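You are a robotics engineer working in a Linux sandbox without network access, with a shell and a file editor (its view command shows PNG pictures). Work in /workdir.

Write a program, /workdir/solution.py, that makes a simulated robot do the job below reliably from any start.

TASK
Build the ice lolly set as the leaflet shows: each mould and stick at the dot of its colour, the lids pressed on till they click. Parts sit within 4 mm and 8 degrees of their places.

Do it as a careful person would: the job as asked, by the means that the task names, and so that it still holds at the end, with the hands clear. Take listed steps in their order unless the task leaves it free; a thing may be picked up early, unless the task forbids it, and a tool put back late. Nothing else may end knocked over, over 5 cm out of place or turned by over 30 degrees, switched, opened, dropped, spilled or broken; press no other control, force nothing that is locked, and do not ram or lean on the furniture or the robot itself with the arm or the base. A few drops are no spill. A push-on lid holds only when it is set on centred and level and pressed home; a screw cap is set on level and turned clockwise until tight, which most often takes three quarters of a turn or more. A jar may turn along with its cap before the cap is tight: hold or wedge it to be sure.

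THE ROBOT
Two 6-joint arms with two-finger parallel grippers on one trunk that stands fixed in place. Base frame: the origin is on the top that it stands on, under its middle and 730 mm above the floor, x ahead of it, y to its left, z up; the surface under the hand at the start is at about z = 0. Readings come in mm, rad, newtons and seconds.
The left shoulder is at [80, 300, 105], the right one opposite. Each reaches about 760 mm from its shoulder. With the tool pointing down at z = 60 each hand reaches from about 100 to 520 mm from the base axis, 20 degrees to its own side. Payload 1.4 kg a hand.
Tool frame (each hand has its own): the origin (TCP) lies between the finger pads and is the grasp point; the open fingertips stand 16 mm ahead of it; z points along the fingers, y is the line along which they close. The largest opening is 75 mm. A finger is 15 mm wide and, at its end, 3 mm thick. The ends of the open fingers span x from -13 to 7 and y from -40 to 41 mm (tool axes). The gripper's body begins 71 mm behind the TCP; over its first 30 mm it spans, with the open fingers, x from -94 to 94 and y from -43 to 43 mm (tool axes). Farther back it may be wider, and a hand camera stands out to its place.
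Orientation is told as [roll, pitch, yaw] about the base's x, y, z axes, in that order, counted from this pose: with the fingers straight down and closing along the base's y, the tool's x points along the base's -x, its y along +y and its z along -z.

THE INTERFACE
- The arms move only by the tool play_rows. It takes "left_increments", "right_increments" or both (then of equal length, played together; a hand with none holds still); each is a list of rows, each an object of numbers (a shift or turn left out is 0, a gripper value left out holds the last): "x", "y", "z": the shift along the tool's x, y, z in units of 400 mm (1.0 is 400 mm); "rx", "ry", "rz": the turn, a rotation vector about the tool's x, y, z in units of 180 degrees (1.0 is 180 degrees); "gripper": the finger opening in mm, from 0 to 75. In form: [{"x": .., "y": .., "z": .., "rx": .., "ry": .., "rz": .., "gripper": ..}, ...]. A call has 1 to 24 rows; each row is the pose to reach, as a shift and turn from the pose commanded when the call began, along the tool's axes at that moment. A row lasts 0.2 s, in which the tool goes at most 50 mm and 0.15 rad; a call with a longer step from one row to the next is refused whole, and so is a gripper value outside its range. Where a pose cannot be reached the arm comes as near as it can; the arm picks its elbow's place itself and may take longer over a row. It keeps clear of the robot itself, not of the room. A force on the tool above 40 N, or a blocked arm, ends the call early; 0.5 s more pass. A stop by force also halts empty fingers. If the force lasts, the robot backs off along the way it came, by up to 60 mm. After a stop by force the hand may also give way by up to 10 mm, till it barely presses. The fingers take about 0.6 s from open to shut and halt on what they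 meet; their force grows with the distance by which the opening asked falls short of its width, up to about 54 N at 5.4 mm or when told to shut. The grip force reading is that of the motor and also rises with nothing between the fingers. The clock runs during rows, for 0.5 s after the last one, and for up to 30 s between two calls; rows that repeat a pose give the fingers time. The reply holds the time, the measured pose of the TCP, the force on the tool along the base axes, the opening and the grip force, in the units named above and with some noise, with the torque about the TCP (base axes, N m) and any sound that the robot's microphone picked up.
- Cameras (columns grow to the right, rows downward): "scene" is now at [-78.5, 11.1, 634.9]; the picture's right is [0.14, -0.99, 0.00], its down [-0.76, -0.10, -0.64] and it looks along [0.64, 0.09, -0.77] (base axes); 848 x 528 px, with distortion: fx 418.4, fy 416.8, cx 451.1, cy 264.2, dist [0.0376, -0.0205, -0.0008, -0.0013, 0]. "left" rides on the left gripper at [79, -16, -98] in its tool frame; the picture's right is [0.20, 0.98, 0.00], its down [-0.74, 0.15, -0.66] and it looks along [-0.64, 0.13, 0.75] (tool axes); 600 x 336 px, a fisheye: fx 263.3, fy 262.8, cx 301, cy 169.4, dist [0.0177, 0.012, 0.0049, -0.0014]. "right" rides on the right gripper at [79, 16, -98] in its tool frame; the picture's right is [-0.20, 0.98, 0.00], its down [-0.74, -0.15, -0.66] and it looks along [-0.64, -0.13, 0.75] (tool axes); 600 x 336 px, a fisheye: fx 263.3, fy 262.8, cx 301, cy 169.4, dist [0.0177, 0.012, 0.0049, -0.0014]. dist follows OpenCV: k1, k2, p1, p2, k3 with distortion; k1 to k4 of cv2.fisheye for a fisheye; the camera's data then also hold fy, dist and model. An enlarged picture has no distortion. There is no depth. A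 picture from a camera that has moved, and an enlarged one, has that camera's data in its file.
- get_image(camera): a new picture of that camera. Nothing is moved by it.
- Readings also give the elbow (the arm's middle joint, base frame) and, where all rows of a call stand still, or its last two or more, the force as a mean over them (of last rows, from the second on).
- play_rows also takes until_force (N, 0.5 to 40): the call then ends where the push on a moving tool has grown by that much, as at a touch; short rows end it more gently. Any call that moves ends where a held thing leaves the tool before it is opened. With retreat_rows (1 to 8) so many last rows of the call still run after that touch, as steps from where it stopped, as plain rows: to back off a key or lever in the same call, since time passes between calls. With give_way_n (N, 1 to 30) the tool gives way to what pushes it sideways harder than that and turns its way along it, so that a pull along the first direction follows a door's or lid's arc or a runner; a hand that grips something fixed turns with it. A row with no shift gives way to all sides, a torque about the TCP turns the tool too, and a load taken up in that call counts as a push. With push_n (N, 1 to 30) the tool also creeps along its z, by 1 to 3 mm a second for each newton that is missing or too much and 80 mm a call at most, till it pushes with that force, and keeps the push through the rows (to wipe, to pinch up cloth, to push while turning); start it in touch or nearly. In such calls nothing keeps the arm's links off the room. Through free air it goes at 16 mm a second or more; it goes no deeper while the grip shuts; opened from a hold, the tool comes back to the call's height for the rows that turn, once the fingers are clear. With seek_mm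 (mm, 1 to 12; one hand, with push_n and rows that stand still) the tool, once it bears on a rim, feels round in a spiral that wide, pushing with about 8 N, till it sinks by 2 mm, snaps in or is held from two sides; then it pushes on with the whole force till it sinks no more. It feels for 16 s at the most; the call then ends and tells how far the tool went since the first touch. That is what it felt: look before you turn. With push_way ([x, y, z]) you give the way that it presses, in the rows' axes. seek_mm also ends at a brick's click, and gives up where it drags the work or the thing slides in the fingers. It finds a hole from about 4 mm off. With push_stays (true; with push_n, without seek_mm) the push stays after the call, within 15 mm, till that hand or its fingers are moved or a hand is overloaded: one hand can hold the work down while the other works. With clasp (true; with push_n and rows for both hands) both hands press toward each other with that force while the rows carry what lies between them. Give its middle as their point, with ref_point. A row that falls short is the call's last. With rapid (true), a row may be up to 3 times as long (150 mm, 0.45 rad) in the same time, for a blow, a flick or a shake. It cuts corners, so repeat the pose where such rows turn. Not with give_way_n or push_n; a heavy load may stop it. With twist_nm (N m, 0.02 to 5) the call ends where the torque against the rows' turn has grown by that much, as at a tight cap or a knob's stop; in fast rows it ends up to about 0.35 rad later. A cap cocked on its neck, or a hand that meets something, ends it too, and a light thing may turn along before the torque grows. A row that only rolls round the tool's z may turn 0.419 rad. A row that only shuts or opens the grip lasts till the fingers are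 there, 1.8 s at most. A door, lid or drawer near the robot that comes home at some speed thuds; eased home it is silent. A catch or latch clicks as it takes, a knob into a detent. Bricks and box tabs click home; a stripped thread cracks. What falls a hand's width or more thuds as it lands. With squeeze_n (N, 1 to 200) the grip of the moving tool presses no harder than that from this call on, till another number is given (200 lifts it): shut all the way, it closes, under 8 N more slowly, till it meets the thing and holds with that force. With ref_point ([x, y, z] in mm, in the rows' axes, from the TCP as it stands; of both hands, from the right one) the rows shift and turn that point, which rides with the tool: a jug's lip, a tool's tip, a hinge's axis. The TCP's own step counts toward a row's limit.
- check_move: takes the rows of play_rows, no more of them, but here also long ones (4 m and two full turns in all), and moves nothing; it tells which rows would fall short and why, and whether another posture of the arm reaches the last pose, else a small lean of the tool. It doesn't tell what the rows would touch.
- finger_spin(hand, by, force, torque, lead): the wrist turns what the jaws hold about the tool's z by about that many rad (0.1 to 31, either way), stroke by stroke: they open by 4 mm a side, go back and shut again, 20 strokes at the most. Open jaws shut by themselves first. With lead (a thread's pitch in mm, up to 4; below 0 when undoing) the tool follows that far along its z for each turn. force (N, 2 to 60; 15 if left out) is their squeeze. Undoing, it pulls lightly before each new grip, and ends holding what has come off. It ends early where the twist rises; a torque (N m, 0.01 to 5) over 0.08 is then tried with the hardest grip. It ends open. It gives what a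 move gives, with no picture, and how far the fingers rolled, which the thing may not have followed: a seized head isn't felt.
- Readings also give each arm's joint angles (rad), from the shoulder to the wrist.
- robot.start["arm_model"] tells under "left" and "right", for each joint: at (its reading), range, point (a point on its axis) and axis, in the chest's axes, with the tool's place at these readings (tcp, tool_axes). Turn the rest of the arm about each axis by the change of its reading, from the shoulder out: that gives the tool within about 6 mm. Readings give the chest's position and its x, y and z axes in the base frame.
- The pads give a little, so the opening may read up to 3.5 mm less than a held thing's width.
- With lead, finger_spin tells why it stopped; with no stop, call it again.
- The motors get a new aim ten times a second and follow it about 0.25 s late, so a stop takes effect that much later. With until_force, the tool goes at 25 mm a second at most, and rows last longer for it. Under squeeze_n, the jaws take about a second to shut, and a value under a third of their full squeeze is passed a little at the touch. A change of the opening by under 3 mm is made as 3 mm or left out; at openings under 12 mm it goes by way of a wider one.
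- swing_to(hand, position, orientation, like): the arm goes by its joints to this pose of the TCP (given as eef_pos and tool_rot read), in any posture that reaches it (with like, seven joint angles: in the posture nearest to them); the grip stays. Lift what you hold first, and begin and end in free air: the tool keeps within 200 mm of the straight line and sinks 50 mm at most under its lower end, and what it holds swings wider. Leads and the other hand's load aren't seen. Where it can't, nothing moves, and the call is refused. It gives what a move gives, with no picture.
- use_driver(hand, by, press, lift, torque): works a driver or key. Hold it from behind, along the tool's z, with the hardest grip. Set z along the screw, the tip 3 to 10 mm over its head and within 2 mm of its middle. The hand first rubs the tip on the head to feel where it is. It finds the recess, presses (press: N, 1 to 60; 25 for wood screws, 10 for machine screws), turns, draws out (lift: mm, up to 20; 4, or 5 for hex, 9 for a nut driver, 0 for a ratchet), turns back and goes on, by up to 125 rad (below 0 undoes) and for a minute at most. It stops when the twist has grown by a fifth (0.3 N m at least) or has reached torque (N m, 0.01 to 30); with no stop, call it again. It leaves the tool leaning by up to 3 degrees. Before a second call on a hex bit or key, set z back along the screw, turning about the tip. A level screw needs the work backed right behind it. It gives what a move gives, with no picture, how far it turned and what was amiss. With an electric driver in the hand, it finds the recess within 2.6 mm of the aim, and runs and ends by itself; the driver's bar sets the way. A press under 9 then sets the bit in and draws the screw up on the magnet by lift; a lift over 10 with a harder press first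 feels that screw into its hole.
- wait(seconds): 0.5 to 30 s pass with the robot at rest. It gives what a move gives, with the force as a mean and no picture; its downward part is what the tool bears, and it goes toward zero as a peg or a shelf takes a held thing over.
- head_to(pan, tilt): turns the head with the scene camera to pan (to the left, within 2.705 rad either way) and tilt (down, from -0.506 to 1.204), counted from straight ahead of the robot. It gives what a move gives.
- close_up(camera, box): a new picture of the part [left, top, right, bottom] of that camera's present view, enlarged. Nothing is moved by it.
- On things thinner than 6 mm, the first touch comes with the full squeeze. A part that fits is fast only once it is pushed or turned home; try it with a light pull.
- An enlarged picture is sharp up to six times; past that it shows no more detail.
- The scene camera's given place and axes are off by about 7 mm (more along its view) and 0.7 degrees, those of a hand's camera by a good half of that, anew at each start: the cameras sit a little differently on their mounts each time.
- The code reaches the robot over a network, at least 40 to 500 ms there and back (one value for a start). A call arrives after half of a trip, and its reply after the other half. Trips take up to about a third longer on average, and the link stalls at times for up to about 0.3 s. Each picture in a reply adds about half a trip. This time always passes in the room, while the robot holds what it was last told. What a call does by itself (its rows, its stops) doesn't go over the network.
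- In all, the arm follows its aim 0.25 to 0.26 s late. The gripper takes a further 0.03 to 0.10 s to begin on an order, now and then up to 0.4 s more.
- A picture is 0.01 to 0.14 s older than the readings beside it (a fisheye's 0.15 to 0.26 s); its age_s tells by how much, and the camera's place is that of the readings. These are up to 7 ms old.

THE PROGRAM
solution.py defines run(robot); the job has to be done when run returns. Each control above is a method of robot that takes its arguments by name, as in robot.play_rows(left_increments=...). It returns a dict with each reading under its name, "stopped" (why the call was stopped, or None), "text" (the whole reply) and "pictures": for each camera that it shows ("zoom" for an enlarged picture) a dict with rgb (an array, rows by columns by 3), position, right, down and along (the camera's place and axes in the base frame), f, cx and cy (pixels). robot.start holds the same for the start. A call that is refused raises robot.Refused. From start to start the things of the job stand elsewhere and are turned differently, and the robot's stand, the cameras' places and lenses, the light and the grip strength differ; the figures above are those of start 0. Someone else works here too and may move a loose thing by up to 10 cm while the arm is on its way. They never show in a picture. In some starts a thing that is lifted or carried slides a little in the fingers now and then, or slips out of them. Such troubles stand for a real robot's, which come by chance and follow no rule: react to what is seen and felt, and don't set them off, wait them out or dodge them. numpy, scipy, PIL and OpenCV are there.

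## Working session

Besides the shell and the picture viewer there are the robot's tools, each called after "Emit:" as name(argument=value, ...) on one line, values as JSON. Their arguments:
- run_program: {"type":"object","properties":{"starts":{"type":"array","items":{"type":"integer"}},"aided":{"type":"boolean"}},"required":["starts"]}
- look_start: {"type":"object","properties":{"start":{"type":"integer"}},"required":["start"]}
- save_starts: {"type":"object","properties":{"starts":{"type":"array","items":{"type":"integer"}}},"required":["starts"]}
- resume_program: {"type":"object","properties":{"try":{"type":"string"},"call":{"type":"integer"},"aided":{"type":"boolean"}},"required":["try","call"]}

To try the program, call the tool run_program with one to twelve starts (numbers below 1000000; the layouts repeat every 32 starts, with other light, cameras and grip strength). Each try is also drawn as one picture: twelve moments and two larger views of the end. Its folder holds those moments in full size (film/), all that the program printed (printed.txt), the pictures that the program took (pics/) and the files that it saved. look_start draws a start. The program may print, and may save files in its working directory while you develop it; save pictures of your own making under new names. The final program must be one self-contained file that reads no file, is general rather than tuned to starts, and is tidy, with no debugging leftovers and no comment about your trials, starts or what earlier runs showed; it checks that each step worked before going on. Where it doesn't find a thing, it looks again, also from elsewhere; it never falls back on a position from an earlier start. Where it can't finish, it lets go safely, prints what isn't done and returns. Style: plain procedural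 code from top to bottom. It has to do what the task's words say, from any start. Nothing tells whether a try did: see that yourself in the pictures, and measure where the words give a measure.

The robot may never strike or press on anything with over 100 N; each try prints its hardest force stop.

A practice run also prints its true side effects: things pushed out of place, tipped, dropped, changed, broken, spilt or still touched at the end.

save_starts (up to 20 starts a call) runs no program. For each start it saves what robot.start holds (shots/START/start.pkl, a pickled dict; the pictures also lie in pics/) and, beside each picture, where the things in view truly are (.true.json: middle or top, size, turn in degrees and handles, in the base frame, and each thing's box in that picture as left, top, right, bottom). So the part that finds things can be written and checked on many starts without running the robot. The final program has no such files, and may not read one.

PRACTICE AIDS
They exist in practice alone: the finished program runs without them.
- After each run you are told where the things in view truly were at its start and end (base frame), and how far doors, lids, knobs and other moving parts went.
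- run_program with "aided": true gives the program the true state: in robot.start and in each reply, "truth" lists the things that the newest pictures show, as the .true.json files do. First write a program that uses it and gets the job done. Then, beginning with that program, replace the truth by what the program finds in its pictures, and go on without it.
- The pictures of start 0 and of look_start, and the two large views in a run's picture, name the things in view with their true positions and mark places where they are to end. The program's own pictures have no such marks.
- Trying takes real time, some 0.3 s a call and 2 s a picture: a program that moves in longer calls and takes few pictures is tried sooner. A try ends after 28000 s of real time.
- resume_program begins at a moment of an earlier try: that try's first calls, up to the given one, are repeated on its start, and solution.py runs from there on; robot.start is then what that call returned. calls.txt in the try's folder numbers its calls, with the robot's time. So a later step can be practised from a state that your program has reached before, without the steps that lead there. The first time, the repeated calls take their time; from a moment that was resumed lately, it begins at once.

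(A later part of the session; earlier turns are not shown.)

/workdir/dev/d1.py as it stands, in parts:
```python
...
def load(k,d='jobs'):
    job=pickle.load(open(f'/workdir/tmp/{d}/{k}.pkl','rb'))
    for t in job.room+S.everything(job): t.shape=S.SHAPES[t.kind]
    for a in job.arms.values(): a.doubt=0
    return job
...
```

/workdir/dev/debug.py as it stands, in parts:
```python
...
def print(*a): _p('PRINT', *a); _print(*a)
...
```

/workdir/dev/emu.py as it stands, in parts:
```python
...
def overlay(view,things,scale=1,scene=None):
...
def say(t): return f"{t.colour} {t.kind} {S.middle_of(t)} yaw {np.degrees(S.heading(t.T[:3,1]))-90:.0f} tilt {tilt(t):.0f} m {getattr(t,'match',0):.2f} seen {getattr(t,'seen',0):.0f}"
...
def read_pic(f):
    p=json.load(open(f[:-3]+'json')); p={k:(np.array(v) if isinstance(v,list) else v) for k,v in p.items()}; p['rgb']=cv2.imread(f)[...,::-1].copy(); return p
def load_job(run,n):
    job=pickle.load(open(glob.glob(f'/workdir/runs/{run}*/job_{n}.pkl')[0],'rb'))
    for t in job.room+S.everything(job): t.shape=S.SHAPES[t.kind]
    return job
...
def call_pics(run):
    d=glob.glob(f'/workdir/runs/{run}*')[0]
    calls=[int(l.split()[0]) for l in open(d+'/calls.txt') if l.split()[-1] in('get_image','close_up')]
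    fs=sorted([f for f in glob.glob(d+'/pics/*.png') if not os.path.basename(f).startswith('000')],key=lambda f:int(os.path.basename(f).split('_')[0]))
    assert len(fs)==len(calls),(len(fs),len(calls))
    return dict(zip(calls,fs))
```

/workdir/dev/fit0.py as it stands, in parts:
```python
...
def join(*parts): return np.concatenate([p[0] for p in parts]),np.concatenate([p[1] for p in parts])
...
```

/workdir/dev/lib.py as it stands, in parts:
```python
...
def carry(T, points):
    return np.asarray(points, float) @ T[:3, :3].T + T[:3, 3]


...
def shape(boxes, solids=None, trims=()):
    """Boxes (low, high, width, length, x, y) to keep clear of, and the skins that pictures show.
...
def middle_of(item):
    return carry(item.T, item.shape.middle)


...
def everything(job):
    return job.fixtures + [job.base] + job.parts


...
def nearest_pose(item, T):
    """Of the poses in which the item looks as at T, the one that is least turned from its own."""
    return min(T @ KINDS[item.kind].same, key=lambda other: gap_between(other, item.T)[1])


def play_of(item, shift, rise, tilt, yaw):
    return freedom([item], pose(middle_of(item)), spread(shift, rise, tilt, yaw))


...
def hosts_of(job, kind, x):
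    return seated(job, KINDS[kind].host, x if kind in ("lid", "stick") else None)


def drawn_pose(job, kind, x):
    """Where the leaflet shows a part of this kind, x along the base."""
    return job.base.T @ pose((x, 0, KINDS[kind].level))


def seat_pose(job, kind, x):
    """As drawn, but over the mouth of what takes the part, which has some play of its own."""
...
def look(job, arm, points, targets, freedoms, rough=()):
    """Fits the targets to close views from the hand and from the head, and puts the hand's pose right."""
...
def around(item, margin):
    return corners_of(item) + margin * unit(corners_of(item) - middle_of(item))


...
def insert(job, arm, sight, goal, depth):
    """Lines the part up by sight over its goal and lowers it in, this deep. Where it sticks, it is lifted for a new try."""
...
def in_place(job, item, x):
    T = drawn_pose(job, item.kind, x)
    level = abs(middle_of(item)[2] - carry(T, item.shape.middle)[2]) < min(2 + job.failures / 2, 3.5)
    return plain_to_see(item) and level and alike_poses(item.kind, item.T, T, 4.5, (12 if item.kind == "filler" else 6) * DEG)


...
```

```bash
cd /workdir; cat > tmp/t.py <<'EOF'
import sys; sys.path.insert(0,'/workdir/dev')
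from emu import *
cp=call_pics('066_start195'); ims=[]
for n,(a,b),colour in ((871,(753,754),'orange'),(871,(789,790),'orange'),(906,(839,840),'green')):
    job=load_job('067_start195',n)
    it=iter([read_pic(cp[a]),read_pic(cp[b])]); job.robot=S.Record(close_up=lambda **k:dict(pictures={'zoom':next(it)}))
    arm=job.arms['left']; arm.fix=arm.stand
    item=[p for p in job.parts if p.kind=='stick' and p.colour==colour][0]; x=item.seat
    item.T=S.nearest_pose(item,S.seat_pose(job,'stick',x))
    marks=[item]+S.hosts_of(job,'stick',x)
    views=S.look(job,arm,S.around(item,25),marks,[S.play_of(item,2,2,3,3)])
    print(say(item),item.support,S.in_place(job,item,x),S.middle_of(item)-S.carry(S.drawn_pose(job,'stick',x),item.shape.middle),say(marks[1]))
    ims.append(np.hstack([cv2.resize(overlay(v,marks,1,S.everything(job)),None,fx=500/v.image.shape[0],fy=500/v.image.shape[0]) for v in views]))
w=max(i.shape[1] for i in ims)
cv2.imwrite('/workdir/tmp/a.png',np.vstack([np.pad(i,((0,0),(0,w-i.shape[1]),(0,0))) for i in ims]))
EOF
python3 tmp/t.py
```

```text
orange stick [387.4  52.1  84.9] yaw -92 tilt 0 m 0.79 seen 234 184.69228386360098 True [-0.8  1.2 -0.1] white lid [387.9  52.   88.6] yaw -93 tilt 0 m 0.93 seen 338
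orange stick [387.7  52.2  84.9] yaw -93 tilt 0 m 0.80 seen 225 186.51375494085346 True [-0.5  1.3 -0.1] white lid [387.9  52.   88.6] yaw -93 tilt 0 m 0.93 seen 342
green stick [389.9  91.9  85. ] yaw -92 tilt 0 m 0.87 seen 229 214.05363986817943 True [-0.6  1.1 -0.1] white lid [389.9  91.7  88.6] yaw -93 tilt 1 m 0.93 seen 349
```

View /workdir/tmp/a.png

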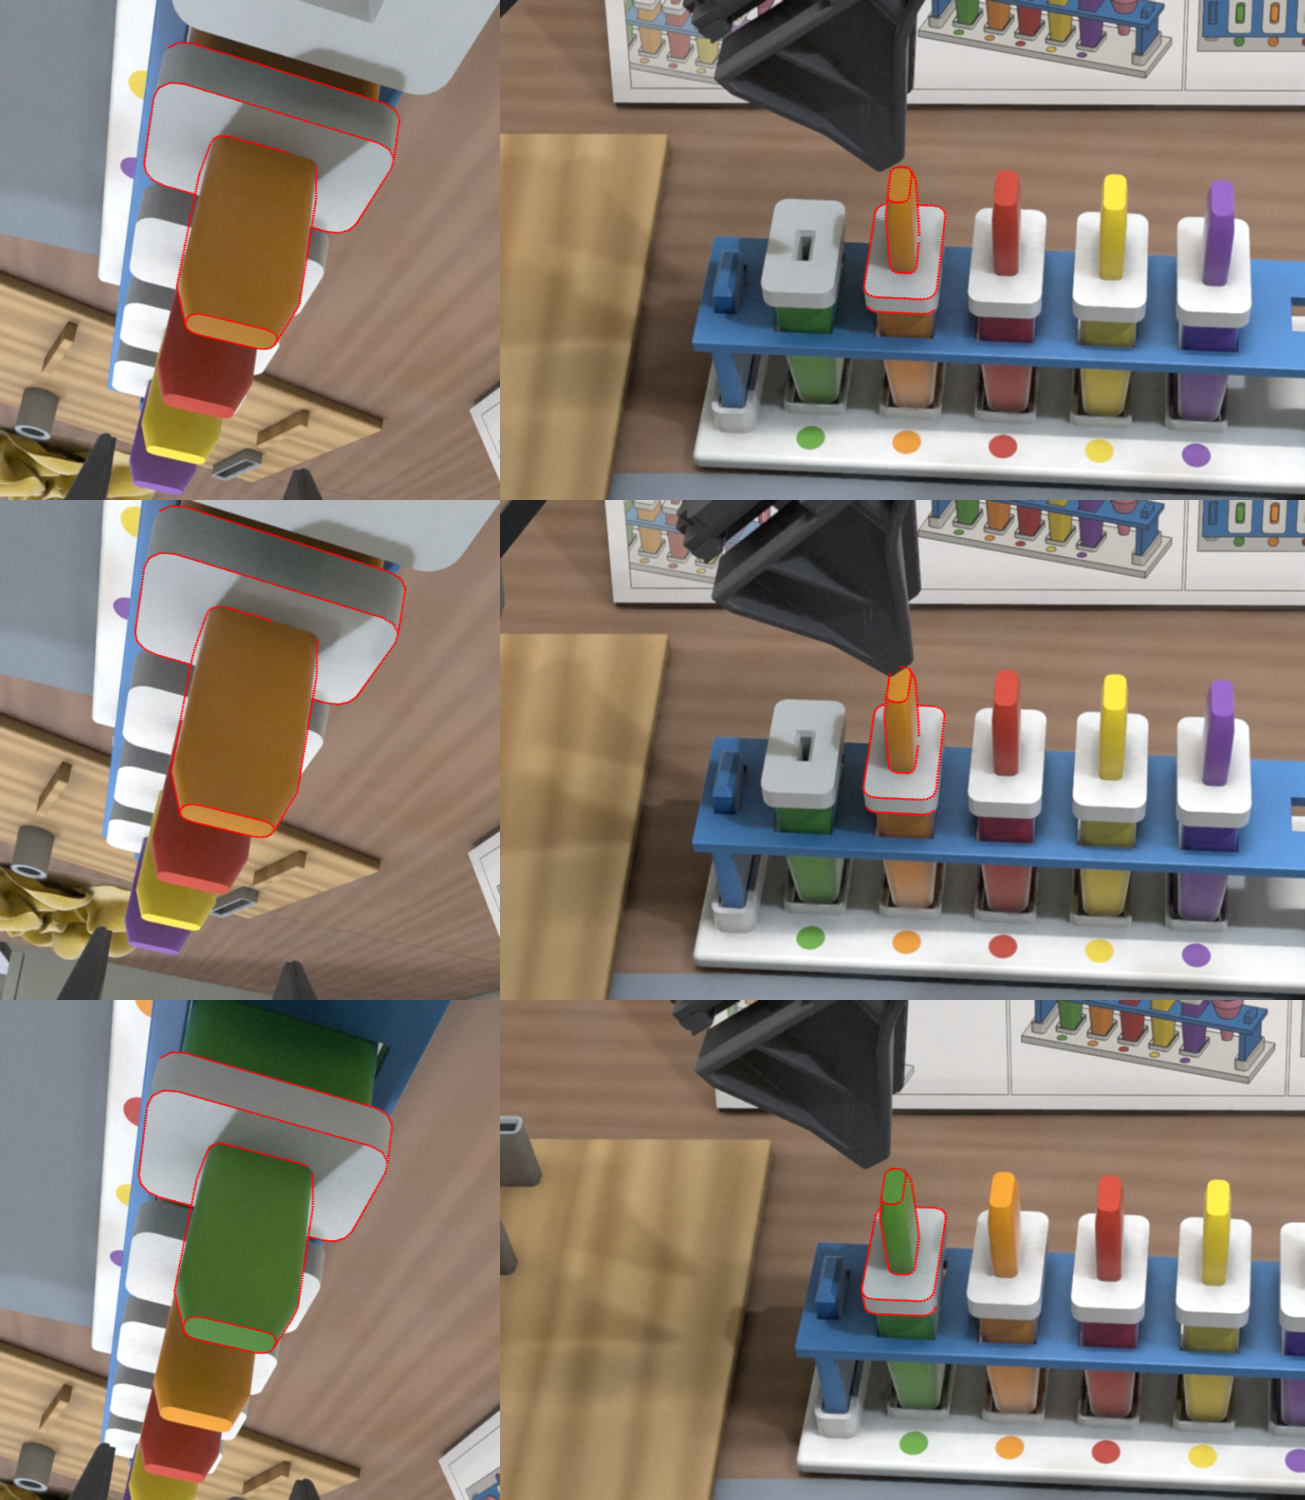

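```bash
cd /workdir; cat > tmp/t.py <<'EOF'
import sys; sys.path.insert(0,'/workdir/dev')
from emu import *
for run in ('066_start195','067_start195'):
    cp=call_pics(run); out=[]
    for c,f in cp.items():
        if 'zoom' in f and c-1 in cp and 'scene' in cp[c-1]:
            p=json.load(open(f[:-3]+'json')); h,w=cv2.imread(f).shape[:2]
            if abs(p['position'][2]-634)<30:
                k=418/p['f']; out.append(f"{c}:({(w/2-p['cx'])*k:.1f},{(h/2-p['cy'])*k:.1f},{w*k:.0f})")
    print(run,' '.join(out))
EOF
python3 tmp/t.py
```

```text
066_start195 6:(-10.6,30.8,216) 10:(139.5,17.7,261) 50:(3.6,14.1,207) 81:(3.6,14.1,207) 83:(-182.4,4.0,205) 96:(3.6,14.1,207) 113:(-182.4,4.0,205) 127:(3.6,14.1,207) 142:(-182.4,4.0,205) 158:(3.6,14.1,207) 173:(-182.4,4.0,205) 183:(3.6,14.1,207) 186:(-256.7,39.0,183) 201:(3.6,14.1,207) 220:(-182.4,4.0,205) 233:(3.6,14.1,207) 255:(-182.4,4.0,205) 269:(3.6,14.1,207) 286:(-182.4,4.0,205) 299:(3.6,14.1,207) 318:(-182.4,4.0,205) 332:(3.6,14.1,207) 354:(-182.4,4.0,205) 369:(3.6,14.1,207) 387:(-182.4,4.0,205) 400:(3.6,12.9,207) 420:(-182.4,4.0,205) 434:(3.6,12.9,207) 456:(-182.4,4.0,205) 469:(3.6,12.9,207) 489:(-182.4,4.0,205) 503:(3.6,12.9,207) 527:(-182.4,4.0,205) 540:(3.6,12.9,207) 570:(-188.2,18.3,251) 600:(-180.0,-5.5,236) 613:(3.6,14.1,207) 637:(-185.9,8.8,282) 653:(3.6,14.1,207) 678:(-185.9,8.8,282) 692:(3.6,14.1,207) 720:(-192.7,25.4,335) 733:(3.6,14.1,207) 758:(-181.1,-7.8,335) 772:(3.6,14.1,207) 794:(-181.1,-7.8,335) 803:(3.6,14.1,207) 806:(-181.1,-7.8,335) 820:(3.6,14.1,207) 844:(-182.4,4.0,205) 853:(3.6,14.1,207) 856:(-182.4,4.0,205) 874:(3.6,14.1,207) 891:(-182.4,4.0,205)
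067_start195 6:(-10.6,30.8,216) 10:(139.5,17.7,261) 65:(3.6,14.1,207) 96:(3.6,14.1,207) 98:(-182.4,4.0,205) 111:(3.6,14.1,207) 132:(-182.4,4.0,205) 146:(3.6,14.1,207) 161:(-182.4,4.0,205) 174:(3.6,14.1,207) 195:(-182.4,4.0,205) 210:(3.6,14.1,207) 240:(-182.4,4.0,205) 253:(3.6,14.1,207) 274:(-182.4,4.0,205) 287:(3.6,14.1,207) 313:(-182.4,4.0,205) 328:(3.6,14.1,207) 365:(-182.4,4.0,205) 380:(3.6,14.1,207) 411:(-182.4,4.0,205) 426:(3.6,14.1,207) 451:(-182.4,4.0,205) 467:(3.6,12.9,207) 470:(3.6,14.1,207) 493:(-182.4,4.0,205) 506:(3.6,14.1,207) 577:(3.6,12.9,207) 620:(-182.4,4.0,205) 634:(3.6,12.9,207) 654:(-182.4,4.0,205) 670:(3.6,12.9,207) 690:(-182.4,4.0,205) 704:(3.6,14.1,207) 733:(-188.2,18.9,253) 763:(-180.0,-5.5,236) 777:(3.6,14.1,207) 799:(-185.9,8.8,282) 812:(3.6,14.1,207) 835:(-192.2,25.4,335) 849:(3.6,14.1,207) 873:(-181.1,-7.8,335) 886:(3.6,14.1,207) 908:(-182.4,4.0,205) 923:(3.6,14.1,207) 939:(-182.4,4.0,205)
```

```bash
cd /workdir; sed -n 1,84p runs/066_start195/calls.txt | awk '{printf "%s:%s ",$1,$4}'; echo; sed -n 1,66p runs/067_start195/calls.txt | awk '{printf "%s:%s ",$1,$4}'; echo; grep " cal \|survey" runs/067_start195/log.txt | cut -c1-170 | head -30; sed -n 174,200p runs/066_start195/calls.txt | awk '{printf "%s:%s:%s ",$1,$2,$4}'
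```

```text
1:head_to 2:play_rows 3:play_rows 4:head_to 5:get_image 6:close_up 7:head_to 8:get_image 9:get_image 10:close_up 11:close_up 12:close_up 13:close_up 14:close_up 15:close_up 16:close_up 17:close_up 18:close_up 19:close_up 20:close_up 21:play_rows 22:get_image 23:play_rows 24:wait 25:get_image 26:play_rows 27:wait 28:get_image 29:play_rows 30:wait 31:get_image 32:play_rows 33:wait 34:get_image 35:play_rows 36:wait 37:get_image 38:play_rows 39:wait 40:get_image 41:play_rows 42:play_rows 43:wait 44:get_image 45:play_rows 46:wait 47:get_image 48:play_rows 49:get_image 50:close_up 51:play_rows 52:get_image 53:play_rows 54:wait 55:get_image 56:play_rows 57:wait 58:get_image 59:play_rows 60:wait 61:get_image 62:play_rows 63:wait 64:get_image 65:play_rows 66:play_rows 67:wait 68:get_image 69:play_rows 70:play_rows 71:wait 72:get_image 73:play_rows 74:wait 75:get_image 76:play_rows 77:wait 78:get_image 79:play_rows 80:get_image 81:close_up 82:get_image 83:close_up 84:play_rows 
1:head_to 2:play_rows 3:play_rows 4:head_to 5:get_image 6:close_up 7:head_to 8:get_image 9:get_image 10:close_up 11:close_up 12:close_up 13:close_up 14:close_up 15:close_up 16:close_up 17:close_up 18:close_up 19:close_up 20:close_up 21:play_rows 22:get_image 23:play_rows 24:wait 25:get_image 26:play_rows 27:wait 28:get_image 29:play_rows 30:wait 31:get_image 32:play_rows 33:wait 34:get_image 35:play_rows 36:wait 37:get_image 38:play_rows 39:wait 40:get_image 41:play_rows 42:play_rows 43:wait 44:get_image 45:play_rows 46:wait 47:get_image 48:play_rows 49:wait 50:get_image 51:play_rows 52:wait 53:get_image 54:play_rows 55:wait 56:get_image 57:play_rows 58:wait 59:get_image 60:play_rows 61:wait 62:get_image 63:play_rows 64:get_image 65:close_up 66:play_rows 
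[19 11s 50r] survey ('scene',) missing []
[25 31s 57r]   cal left 1 m 0.86 pred [-0.2 21.1 -1.2  2.2  2.7 -1.1] after [ 0.   0.1  0.  -0.1  0.1 -0. ]
[28 37s 62r]   cal left 2 m 0.60 pred [-24.3  -6.7   4.5  -2.9   4.3   1.5] after [-0.1 -0.4  0.5 -0.3  0.3  0.1]
[37 53s 72r]   cal left 3 m 0.68 pred [-10.9   5.8   2.6   0.5   0.    0.4] after [-0.6  0.3 -0.3  0.4 -0.3  0.2]
[44 66s 82r]   cal left 4 m 0.79 pred [16.7  0.9 -6.3  2.9 -1.5 -0.4] after [ 1.6  0.3 -5.   2.2 -1.  -0.2]
[50 78s 90r]   cal left 5 m 0.67 pred [26.  -6.5 -5.3 -1.9  0.3 -0.9] after [ 9.6  0.  -2.2 -0.  -0.2 -0.5]
[56 89s 97r]   cal left 6 m 0.69 pred [ -3.5 -12.5   3.3  -3.   -0.5  -1.7] after [-1.2 -1.   2.2 -1.2 -1.  -1.1]
[59 97s 101r]   cal left 7 m 0.84 pred [-7.   7.  -4.   0.8 -0.2  0.2] after [-0.7  2.8 -1.3  0.6  0.   0.1]
[62 102s 106r]   cal left 8 m 0.75 pred [ 8.4 -6.9 -0.4  1.1 -0.8 -0.4] after [ 2.6 -2.1  0.   0.8 -0.2 -0.1]
[70 114s 115r]   cal right 1 m 0.88 pred [10.2 21.1  3.5  0.9 -0.7  1.1] after [ 0.   0.   0.  -0.1 -0.   0. ]
[73 120s 120r]   cal right 2 m 0.82 pred [ 5.5 -4.8 -3.9 -2.2 -1.6  0.6] after [ 0.1 -0.1  0.2 -0.1 -0.4  0.3]
[76 125s 122r]   cal right 3 m 0.77 pred [-16.2   2.1   5.8   0.   -0.1   0. ] after [-1.6  0.   0.4  0.1  0.2  0.1]
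[79 132s 127r]   cal right 4 m 0.86 pred [-1.3 10.7  0.7  1.4 -1.2 -0.3] after [-0.5  0.3 -0.4  0.3 -0.4 -0. ]
[83 140s 131r]   cal right 5 m 0.71 pred [-4.   4.7  0.5  0.7 -0.4 -0.1] after [-0.1  1.3 -0.1  0.5 -0.2 -0. ]
[87 150s 136r]   cal right 6 m 0.99 pred [-1.6 -2.   1.1  0.4  0.2  0.1] after [-0.5 -0.4  0.5  0.3  0.2  0.1]
[90 156s 141r]   cal right 7 m 0.77 pred [-0.  -1.1 -1.9 -0.   0.   0.3] after [-0.1 -0.5 -0.6  0.1  0.1  0.2]
[93 160s 143r]   cal right 8 m 0.87 pred [ 1.1  0.5 -1.9 -0.1 -0.4 -0.1] after [ 0.3  0.3 -0.7 -0.1 -0.3 -0.1]
174:241.7:play_rows 175:245.3:play_rows 176:246.4:play_rows 177:246.7:close_up 178:247.0:close_up 179:249.0:wait 180:252.4:play_rows 181:252.7:get_image 182:253.0:get_image 183:253.4:close_up 184:253.9:close_up 185:254.3:get_image 186:254.7:close_up 187:255.3:close_up 188:259.6:play_rows 189:260.6:play_rows 190:260.9:close_up 191:261.2:close_up 192:262.3:play_rows 193:263.7:play_rows 194:265.4:play_rows 195:267.6:play_rows 196:267.8:close_up 197:268.2:close_up 198:274.1:play_rows 199:276.3:play_rows 200:276.5:get_image 
```

```bash
cd /workdir; cat > tmp/t.py <<'EOF'
import glob,re,numpy as np
rows=[]
for d in sorted(glob.glob('/workdir/runs/06[457]_*')+glob.glob('/workdir/runs/05[269]_*')):
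    try: L=open(d+'/log.txt').read().splitlines()
    except: continue
    for h in('left','right'):
        A=[np.array(l.split('after [')[1].split(']')[0].split(),float) for l in L if f' cal {h} ' in l]
        if not A: continue
        A=np.array(A); 
        m=[l for l in L if f'calibrated {h}' in l][-1]
        rows.append((np.linalg.norm(A[:,:3],axis=1).max(),np.linalg.norm(A[:,3:],axis=1).max(),d.split('/')[-1],h,len(A),m.split(h)[1][:120]))
rows.sort(reverse=True)
for r in rows[:14]: print(f'{r[0]:.1f} {r[1]:.1f}',*r[2:])
print(np.percentile([r[0] for r in rows],[10,50,75,90]),len(rows))
EOF
python3 tmp/t.py; grep -n "def calibrate\|fit_arm\|cal " dev/debug.py
```

```text
88.4 14.8 067_start220 left 16  zero [-0.  -0.4  0.4 -0.4  0.6  2.8] mount [ 1.2  0.5  0.2 -0.   0.2  0.1] stand [-0.8 -6.  -0.2 -0.   0.2  0.2]
16.9 1.5 059_start154 right 8  zero [-0.1  0.1 -0.3  3.8  0.4  1.1] mount [-0.   1.1 10.5  0.   0.1  0. ] stand [-1.6 17.5 -0.1  0.4 -0.1  0.6]
13.6 2.5 059_start149 right 8  zero [-0.3 -0.6  0.5 -0.   2.1 -4.8] mount [ 0.   0.9 -9.2 -0.5 -0.7 -0.4] stand [11.6 -3.  -0.3  0.  -0.1  0.2]
9.8 2.4 067_start195 left 8  zero [-0.4  1.3 -3.4  3.4  2.9 -1. ] mount [-0.1 -5.8  6.5 -0.8 -0.5 -0.3] stand [ 6.6 13.  -0.2  0.6  0.   0.1]
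6.4 1.0 056_start161 right 8  zero [-0.4 -0.1 -0.3 -2.1  1.8 -1.9] mount [ 5.2  0.2 -6.5  0.1 -0.1 -0.2] stand [ 6.2 -9.5  0.1  0.2 -0.1  0.1]
6.2 1.4 067_start214 right 8  zero [ 0.3 -0.3  0.2 -1.5  3.1  3.4] mount [-2.4 -0.1 -0.   0.1 -0.  -0. ] stand [ 0.6 -3.1  0.   0.3 -0.4 -1. ]
6.1 0.9 056_start141 left 8  zero [-0.1 -0.7 -0.1 -1.8  1.2 -1.3] mount [1.9 4.2 2.1 0.3 0.1 0.1] stand [ 4.1  0.9  0.3 -0.3  0.1  0.4]
6.0 0.9 059_start157 right 8  zero [ 0.9 -0.7  0.4 -0.9 -0.  -0.3] mount [-0.7 -0.5  3.2 -0.   0.1  0.2] stand [-2.6  2.6 -0.   0.2 -0.5 -0.1]
4.9 1.6 052_start128 right 8  zero [ 0.   0.4 -0.8  0.2 -0.  -0.6] mount [ 1.7  0.3 10.3 -0.2  0.  -0. ] stand [-1.   5.3  0.3  0.1 -0.2  0.7]
4.5 3.3 056_start169 left 8  zero [ 2.  -0.7  0.6 -1.5 -1.7  2.5] mount [ 0.3  3.5 -3.8 -0.6  0.  -0.1] stand [-0.5  3.4 -0.2  0.3  0.  -1.3]
3.8 0.5 064_start176 right 8  zero [-0.7 -0.3  0.1 -0.6  0.5  0.1] mount [ 0.  -0.7  0.9  0.2 -0.1 -0.1] stand [ 0.8  0.2  0.2  0.2 -0.2  0.3]
3.8 0.6 065_start189 right 8  zero [ 0.1 -0.6 -0.1 -0.5  0.  -0.1] mount [ 0.5  1.1 -0.1  0.1 -0.  -0. ] stand [-0.5  1.1  0.1  0.1 -0.3  0.1]
3.5 3.0 064_start179 left 8  zero [ 0.3  0.2  0.   2.9 -2.  -5.2] mount [ 1.7 -3.4  2.2 -0.3  0.2  0.2] stand [ 7.5 10.4 -0.2  0.8  0.3  0. ]
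3.2 1.6 059_start180 left 8  zero [ 1.8 -0.5  1.   0.5 -0.6  0.5] mount [ 1.5  2.9  2.2 -0.7  0.  -0.1] stand [-0.3 16.3  0.   0.1  0.3 -1.5]
[0.9        1.41066915 2.07604977 3.09359821] 144
56:@_wrap('fit_arm')
```

```bash
cd /workdir; ls; wc -l src/p*.py; cat src/p6*.py
```

```text
dev
pics
runs
shots
solution.py
src
src_bak1
src_bak10
src_bak11
src_bak2
src_bak3
src_bak4
src_bak5
src_bak6
src_bak7
src_bak8
src_bak9
start0
tmp
    97 src/p1_geometry.py
   196 src/p2_shapes.py
   169 src/p3_arm.py
   262 src/p4_vision.py
   388 src/p5_survey.py
   281 src/p6_motion.py
   243 src/p7_plan.py
   559 src/p8_work.py
  2195 total
# ---------------------------------------------------------------- keeping clear

def balls_of(item):
    return placed(item.T, item.shape.balls)


def arm_balls(arm, angles, opening, loaded=False):
    links = arm.fix @ link_poses(angles, arm.hand)
    parts = arm_parts(arm, links, opening)[:5]
    if loaded:
        parts.append(thing(arm.held.kind, T=links[..., 6, :, :] @ arm.grasp))
    return np.concatenate([balls_of(part) for part in parts], -2)


def clearance(balls, things, most=40.0):
    """For each set of balls, how near it comes to any of the things."""
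    flat = balls.reshape(-1, 4).astype(np.float32)
    gaps = np.full(len(flat), most, np.float32)
    for item in things:
        M = inv(item.T).astype(np.float32)
        local = flat[:, :3] @ M[:3, :3].T + M[:3, 3]
        outside = np.abs(local - np.float32(item.shape.middle)) - np.float32(item.shape.half)
        near = np.flatnonzero(np.maximum(np.maximum(outside[:, 0], outside[:, 1]), outside[:, 2]) - flat[:, 3] < gaps)
        local, least = local[near].T, gaps[near] + flat[near, 3]
        for middle, half in zip(np.float32(item.shape.box_middles), np.float32(item.shape.box_halves)):
            outside = np.abs(local - middle[:, None]) - half[:, None]
            least = np.minimum(least, norm(np.maximum(outside, 0), axis=0) + np.minimum(outside.max(0), 0))
        gaps[near] = least - flat[near, 3]
    return gaps.reshape(balls.shape[:-1]).min(-1, initial=most)


def other_arm(job, arm):
    return job.arms["left" if arm.hand == "right" else "right"]


def obstacles(job, but=None):
    return job.room + [item for item in everything(job) if item is not but]


# ---------------------------------------------------------------- moving

class Stuck(Exception):
    """A step did not work."""


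PARKED = np.array([0, -0.6, 1.25, 1.45, 0, 0])


def take_in(job, reply):
    for hand, arm in job.arms.items():
        note_tool(arm, read_tool(reply, hand))
        arm.opening = reply[hand + "_opening"]
    job.clicks += "snap" in reply["text"] or "click" in reply["text"]
    job.touching = "leant on" in reply["text"]


def lose_track(job, why):
    """After a stop the robot commands both arms to about where they stand."""
    for arm in job.arms.values():
        arm.command, arm.astray = arm.q, True
    raise Stuck(why)


def swing(job, arm):
    """Rows count from the commanded pose, which a stop leaves unknown. This commands it outright, where that can be done.

    An arm that has turned over is parked instead.
    """
    command = arm.command if joint_room(arm.command) > -0.5 else PARKED
    T = tool_pose(command, arm.hand) @ inv(FINGERS_DOWN)
    turn = np.array([np.arctan2(T[2, 1], T[2, 2]), -np.arcsin(T[2, 0]), heading(T[:3, 0])])
    with suppress(job.robot.Refused):
        take_in(job, job.robot.swing_to(hand=arm.hand, position=T[:3, 3].tolist(), orientation=turn.tolist()))
        arm.command, arm.astray = command, False


def rows_for(arm, commands):
    return [dict(zip(("x", "y", "z", "rx", "ry", "rz"), np.r_[step[:3, 3] / 400, turn_of(step) / np.pi].tolist()))
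            for step in inv(tool_pose(arm.command, arm.hand)) @ tool_pose(commands, arm.hand)]


def allowed(job, arm, T):
    """Whether the robot lets the tool go to this pose, as it keeps clear of itself."""
    rows = rows_for(arm, motor_angles(arm, link_angles(arm, T))[None])
    return "no clear posture" not in job.robot.check_move(**{arm.hand + "_increments": rows})["text"]


def play(job, arm, commands, opening=None, **options):
    """Takes the motors through these angles, a row for each."""
    commands = between(arm, [arm.command, *commands], 40)[1:]
    for part in np.split(commands, range(24, len(commands), 24)):
        rows = rows_for(arm, part)
        if opening is not None:
            rows[0]["gripper"] = float(np.clip(opening, 0, 75))
        try:
            reply = job.robot.play_rows(**{arm.hand + "_increments": rows}, **options)
        except job.robot.Refused as why:
            raise Stuck(f"the {arm.hand} arm refuses: {why}")
        take_in(job, reply)
        if reply["stopped"] or "out of reach" in reply["text"]:
            lose_track(job, f"the {arm.hand} arm was stopped: {reply['stopped'] or 'out of reach'}")
        arm.command = part[-1]


def between(arm, corners, step):
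    """Postures from corner to corner, so close that the tool goes about step mm from one to the next."""
    way = [corners[0]]
    for a, b in zip(corners, corners[1:]):
        tools = tool_pose(np.linspace(a, b, 7), arm.hand)
        length = 6 * (np.array([gap_between(A, B) for A, B in zip(tools, tools[1:])]) * (1, 280)).max()
        way += list(np.linspace(a, b, int(max(length, 150 * np.abs(b - a).max()) / step) + 2)[1:])
    return np.array(way)


def route(job, arm, goal, opening):
    """Postures from the present one to the goal that keep clear of everything, and their clearances."""
    things = obstacles(job, arm.held) + parts_now(other_arm(job, arm))
    ends = np.array([arm.angles, goal])
    up = -np.eye(6)[1] * (tool_pose(ends, arm.hand)[:, 2, 3:] < 340)
    vias = [[]] + [ends + lift * up for lift in (0.1, 0.22, 0.4, 0.6)]
    for _ in range(60):
        lifts, shake = job.random.uniform(0, 0.5, (2, 1)), job.random.normal(0, (0.15, 0.05, 0.15, 0.2, 0.2, 0.2), (2, 6))
        vias.append(ends + lifts * up + shake * job.random.uniform(0.2, 1.5))
    trials = []
    for via in vias:
        way = between(arm, [arm.angles] + [np.clip(q, JOINT_LOW + 0.08, JOINT_HIGH - 0.08) for q in via] + [goal], 11)
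        gaps = clearance(arm_balls(arm, way, opening, arm.held is not None), things, 80) - arm.doubt
        gaps = np.minimum(gaps, body_room(way - arm.zero))
        gone = 2.0 * np.arange(len(way))
        wanted = np.minimum(22, np.minimum(gaps[0] + gone, gaps[-1] + gone[::-1]) - 2)
        trials.append(((wanted - gaps).max(), way, gaps))
        if trials[-1][0] <= 0:
            break
    _, way, gaps = min(trials, key=lambda trial: trial[0])
    if gaps.min() < min(6, gaps[0] - 1.5, gaps[-1] - 1.5):
        raise Stuck(f"the {arm.hand} arm has no free way")
    return way, gaps


def yielding(arm, angles, force):
    """How far the soft joints have to be commanded past this posture to push down with this force."""
    links = arm.fix @ link_poses(angles, arm.hand)
    point = links[6, :3, 3] if arm.held is None else carry(links[6] @ arm.grasp, arm.held.shape.middle)
    return joint_torques(links, point, -Z * force) / STIFFNESS


def drive(job, arm, way, opening=None, force=0):
    """Takes the links through these postures. Each command leads its joint by what the friction will keep back."""
    gone, commands = np.zeros(6), []
    for before, angles in zip([arm.angles, *way], way):
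        gone = angles - before + gone * (gone * (angles - before) > 0)
        friction = FRICTION + PLAY + DRAG * np.abs(weight_torques(angles, arm.hand))
        lead = friction * np.tanh(gone / (0.2 * DEG)) + yielding(arm, angles, force)
        commands.append(motor_angles(arm, angles) + arm.bias + lead)
    if joint_room(np.array(commands)).min() < -0.06:
        raise Stuck(f"the {arm.hand} arm cannot reach that far")
    play(job, arm, np.clip(commands, JOINT_LOW + 0.005, JOINT_HIGH - 0.005), opening)
    if gap_between(arm.T, arm.fix @ tool_pose(way[-1], arm.hand))[0] > 28:
        lose_track(job, f"the {arm.hand} arm is not where it was sent")
    if np.abs(way[-1] - arm.angles).max() < 0.7 * DEG:
        arm.bias = np.clip(arm.bias + 0.2 * (way[-1] - arm.angles), -0.4 * DEG, 0.4 * DEG)


def travel(job, arm, goal, opening=None):
    """Goes to a posture through free air, slowly where it comes near to things."""
    if arm.astray:
        swing(job, arm)
    arm.fix = arm.stand
    way, gaps = route(job, arm, goal, max(arm.opening, opening or 0))
    kept = [k for k in range(1, len(way)) if k % 3 == 0 or gaps[max(k - 2, 0):k + 3].min() < 25 or k >= len(way) - 2]
    drive(job, arm, way[kept], opening)
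    check_hold(arm)


def park(job, arm):
    if np.abs(arm.angles - PARKED).max() > 0.15:
        travel(job, arm, PARKED)


def park_both(job):
    for arm in job.arms.values():
        park(job, arm)


def reach(job, arm, T, step=10, force=0):
    """Goes straight to a pose nearby, bearing down with this force."""
    distance, angle = gap_between(arm.T, T)
    count = int(max(distance / step, angle / 0.06)) + 1
    drive(job, arm, link_angles(arm, np.array([blend(arm.T, T, (k + 1) / count) for k in range(count)])), force=force)


def settle(job, arm, T, within=0.7, tries=4):
    """Reaches till the fingers, or the foot of what they hold, are there. Gives what is left to go."""
    point = np.zeros(3) if arm.held is None else arm.grasp[:3, 3]
    for _ in range(tries):
        reach(job, arm, T)
        if job.touching:
            raise Stuck(f"the {arm.hand} arm touches something")
        left = carry(T, point) - carry(arm.T, point)
        if norm(left * (1, 1, 0.4)) < within and gap_between(arm.T, T)[1] < within * DEG:
            break
    return left


def set_fingers(job, arm, opening, squeeze=200):
    play(job, arm, [arm.command] * 2, opening, squeeze_n=squeeze)


def lost_hold(arm):
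    return arm.held is not None and arm.opening < min(3, arm.width - 3)


def check_hold(arm):
    if lost_hold(arm):
        raise Stuck(f"the {arm.held.colour} {arm.held.kind} has left the fingers")


# ---------------------------------------------------------------- calibrating an arm

def viewpoints(job, arm, points, count):
    """Postures, unlike one another, from which the hand's camera sees most of the points past the fingers."""
    yaw, tilt, swing, across, down, far = job.random.uniform((-2.4, -0.4, -0.5, -0.6, -0.45, 170),
                                                             (2.4, 0.6, 0.5, 0.6, 0.4, 340), (20000, 6)).T
    tools = spin(Z, yaw) @ spin(Y, -tilt) @ spin(X, swing) @ FINGERS_DOWN
    cameras = tools @ arm.mount @ spin(Y, across) @ spin(X, -down)
    tools[:, :3, 3] = points.mean(0) - cameras[:, :3, 3] - far[:, None] * cameras[:, :3, 2]
    angles = link_angles(arm, tools)
    view = wide_view(job, arm.hand)
    uv = project(view, (inv(tools @ arm.mount) @ np.c_[points, np.ones(len(points))].T)[:, :3].transpose(0, 2, 1))
    fingers = cv2.dilate(covered(view, parts_now(arm)[:3], view.image.shape[:2]), np.ones((15, 15)))
    shown = in_picture(view, uv, 25) & (np.abs(uv[..., 0] - view.lens["cx"]) < 230)
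    shown[shown] = fingers[tuple(np.int32(uv[shown]).T[::-1])] == 0
    angles = angles[(room_at(angles) > 0.12) & (np.abs(angles[:, 4]) < 0.7) & (shown.mean(1) > 0.85)][:500]
    angles = angles[clearance(arm_balls(arm, angles, arm.opening), obstacles(job), 80) > 50]
    chosen = [np.median(angles, 0)] if len(angles) else []
    for _ in range(min(count, len(angles))):
        apart = norm((angles[:, None] - chosen) * (3, 2, 2, 1.5, 1.5, 1), axis=2).min(1)
        chosen.append(angles[apart.argmin() if len(chosen) == 1 else apart.argmax()])
    return chosen[1:]


def fit_arm(job, arm, sightings):
    """The joints' zeros, the camera's mount and the arm's stand that explain where its camera was seen to be."""
    doubt = np.r_[np.full(6, 0.04), spread(3, 3, 0.35, 0.35), spread(1.5, 0.5, 0.1, 0.35)]

    def misfit(x):
        arm.zero, arm.mount, arm.stand = x[:6], arm.told_mount @ pose(x[6:9], x[9:12]), nudge(job.base.T, x[12:])
        cameras = [arm.stand @ tool_pose(angles + arm.zero, arm.hand) @ arm.mount for angles, _ in sightings]
        offs = [offset(job.base.T, seen @ inv(camera)) for (_, seen), camera in zip(sightings, cameras)]
        return np.r_[(offs / spread(0.5, 0.5, 0.25, 0.15)).ravel(), x / doubt]

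    misfit(least_squares(misfit, np.zeros(18), x_scale=doubt, loss="soft_l1", f_scale=2).x)
    arm.fix = arm.stand
    note_tool(arm, tool_pose(arm.q, arm.hand))


def calibrate(job, arm):
    """Looks at the base from several sides to learn where the camera and fingers truly are; says whether it could."""
    dots, sightings, arm.doubt = dots_on(job.base, job.dots), [], 30
    points = np.vstack([carry(job.base.T, square(PLATE, 270, 70))] + [dot.T[:3, 3] for dot in dots])
    set_fingers(job, arm, 15)
    for angles in viewpoints(job, arm, points, 14):
        travel(job, arm, angles)
        take_in(job, job.robot.wait(seconds=0.5))
        view = wide_view(job, arm.hand)
        seen = base_by_dots(job, view)
        if seen is None:
            continue
        view.T = job.base.T @ inv(seen) @ view.T
        fit([view], [job.base] + dots, [freedom([view], job.base.T, spread(8, 15, 3, 3))], everything(job),
            (6, 4, 3, 2, 1.5, 1, 0.7, 0.5))
        if job.base.match > 0.55:
            sightings.append((arm.angles - arm.zero, view.T))
            fit_arm(job, arm, sightings)
            arm.doubt = max(0, 24 - 6 * len(sightings))
        if len(sightings) == 8:
            break
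    park(job, arm)
    return len(sightings) >= 5
```

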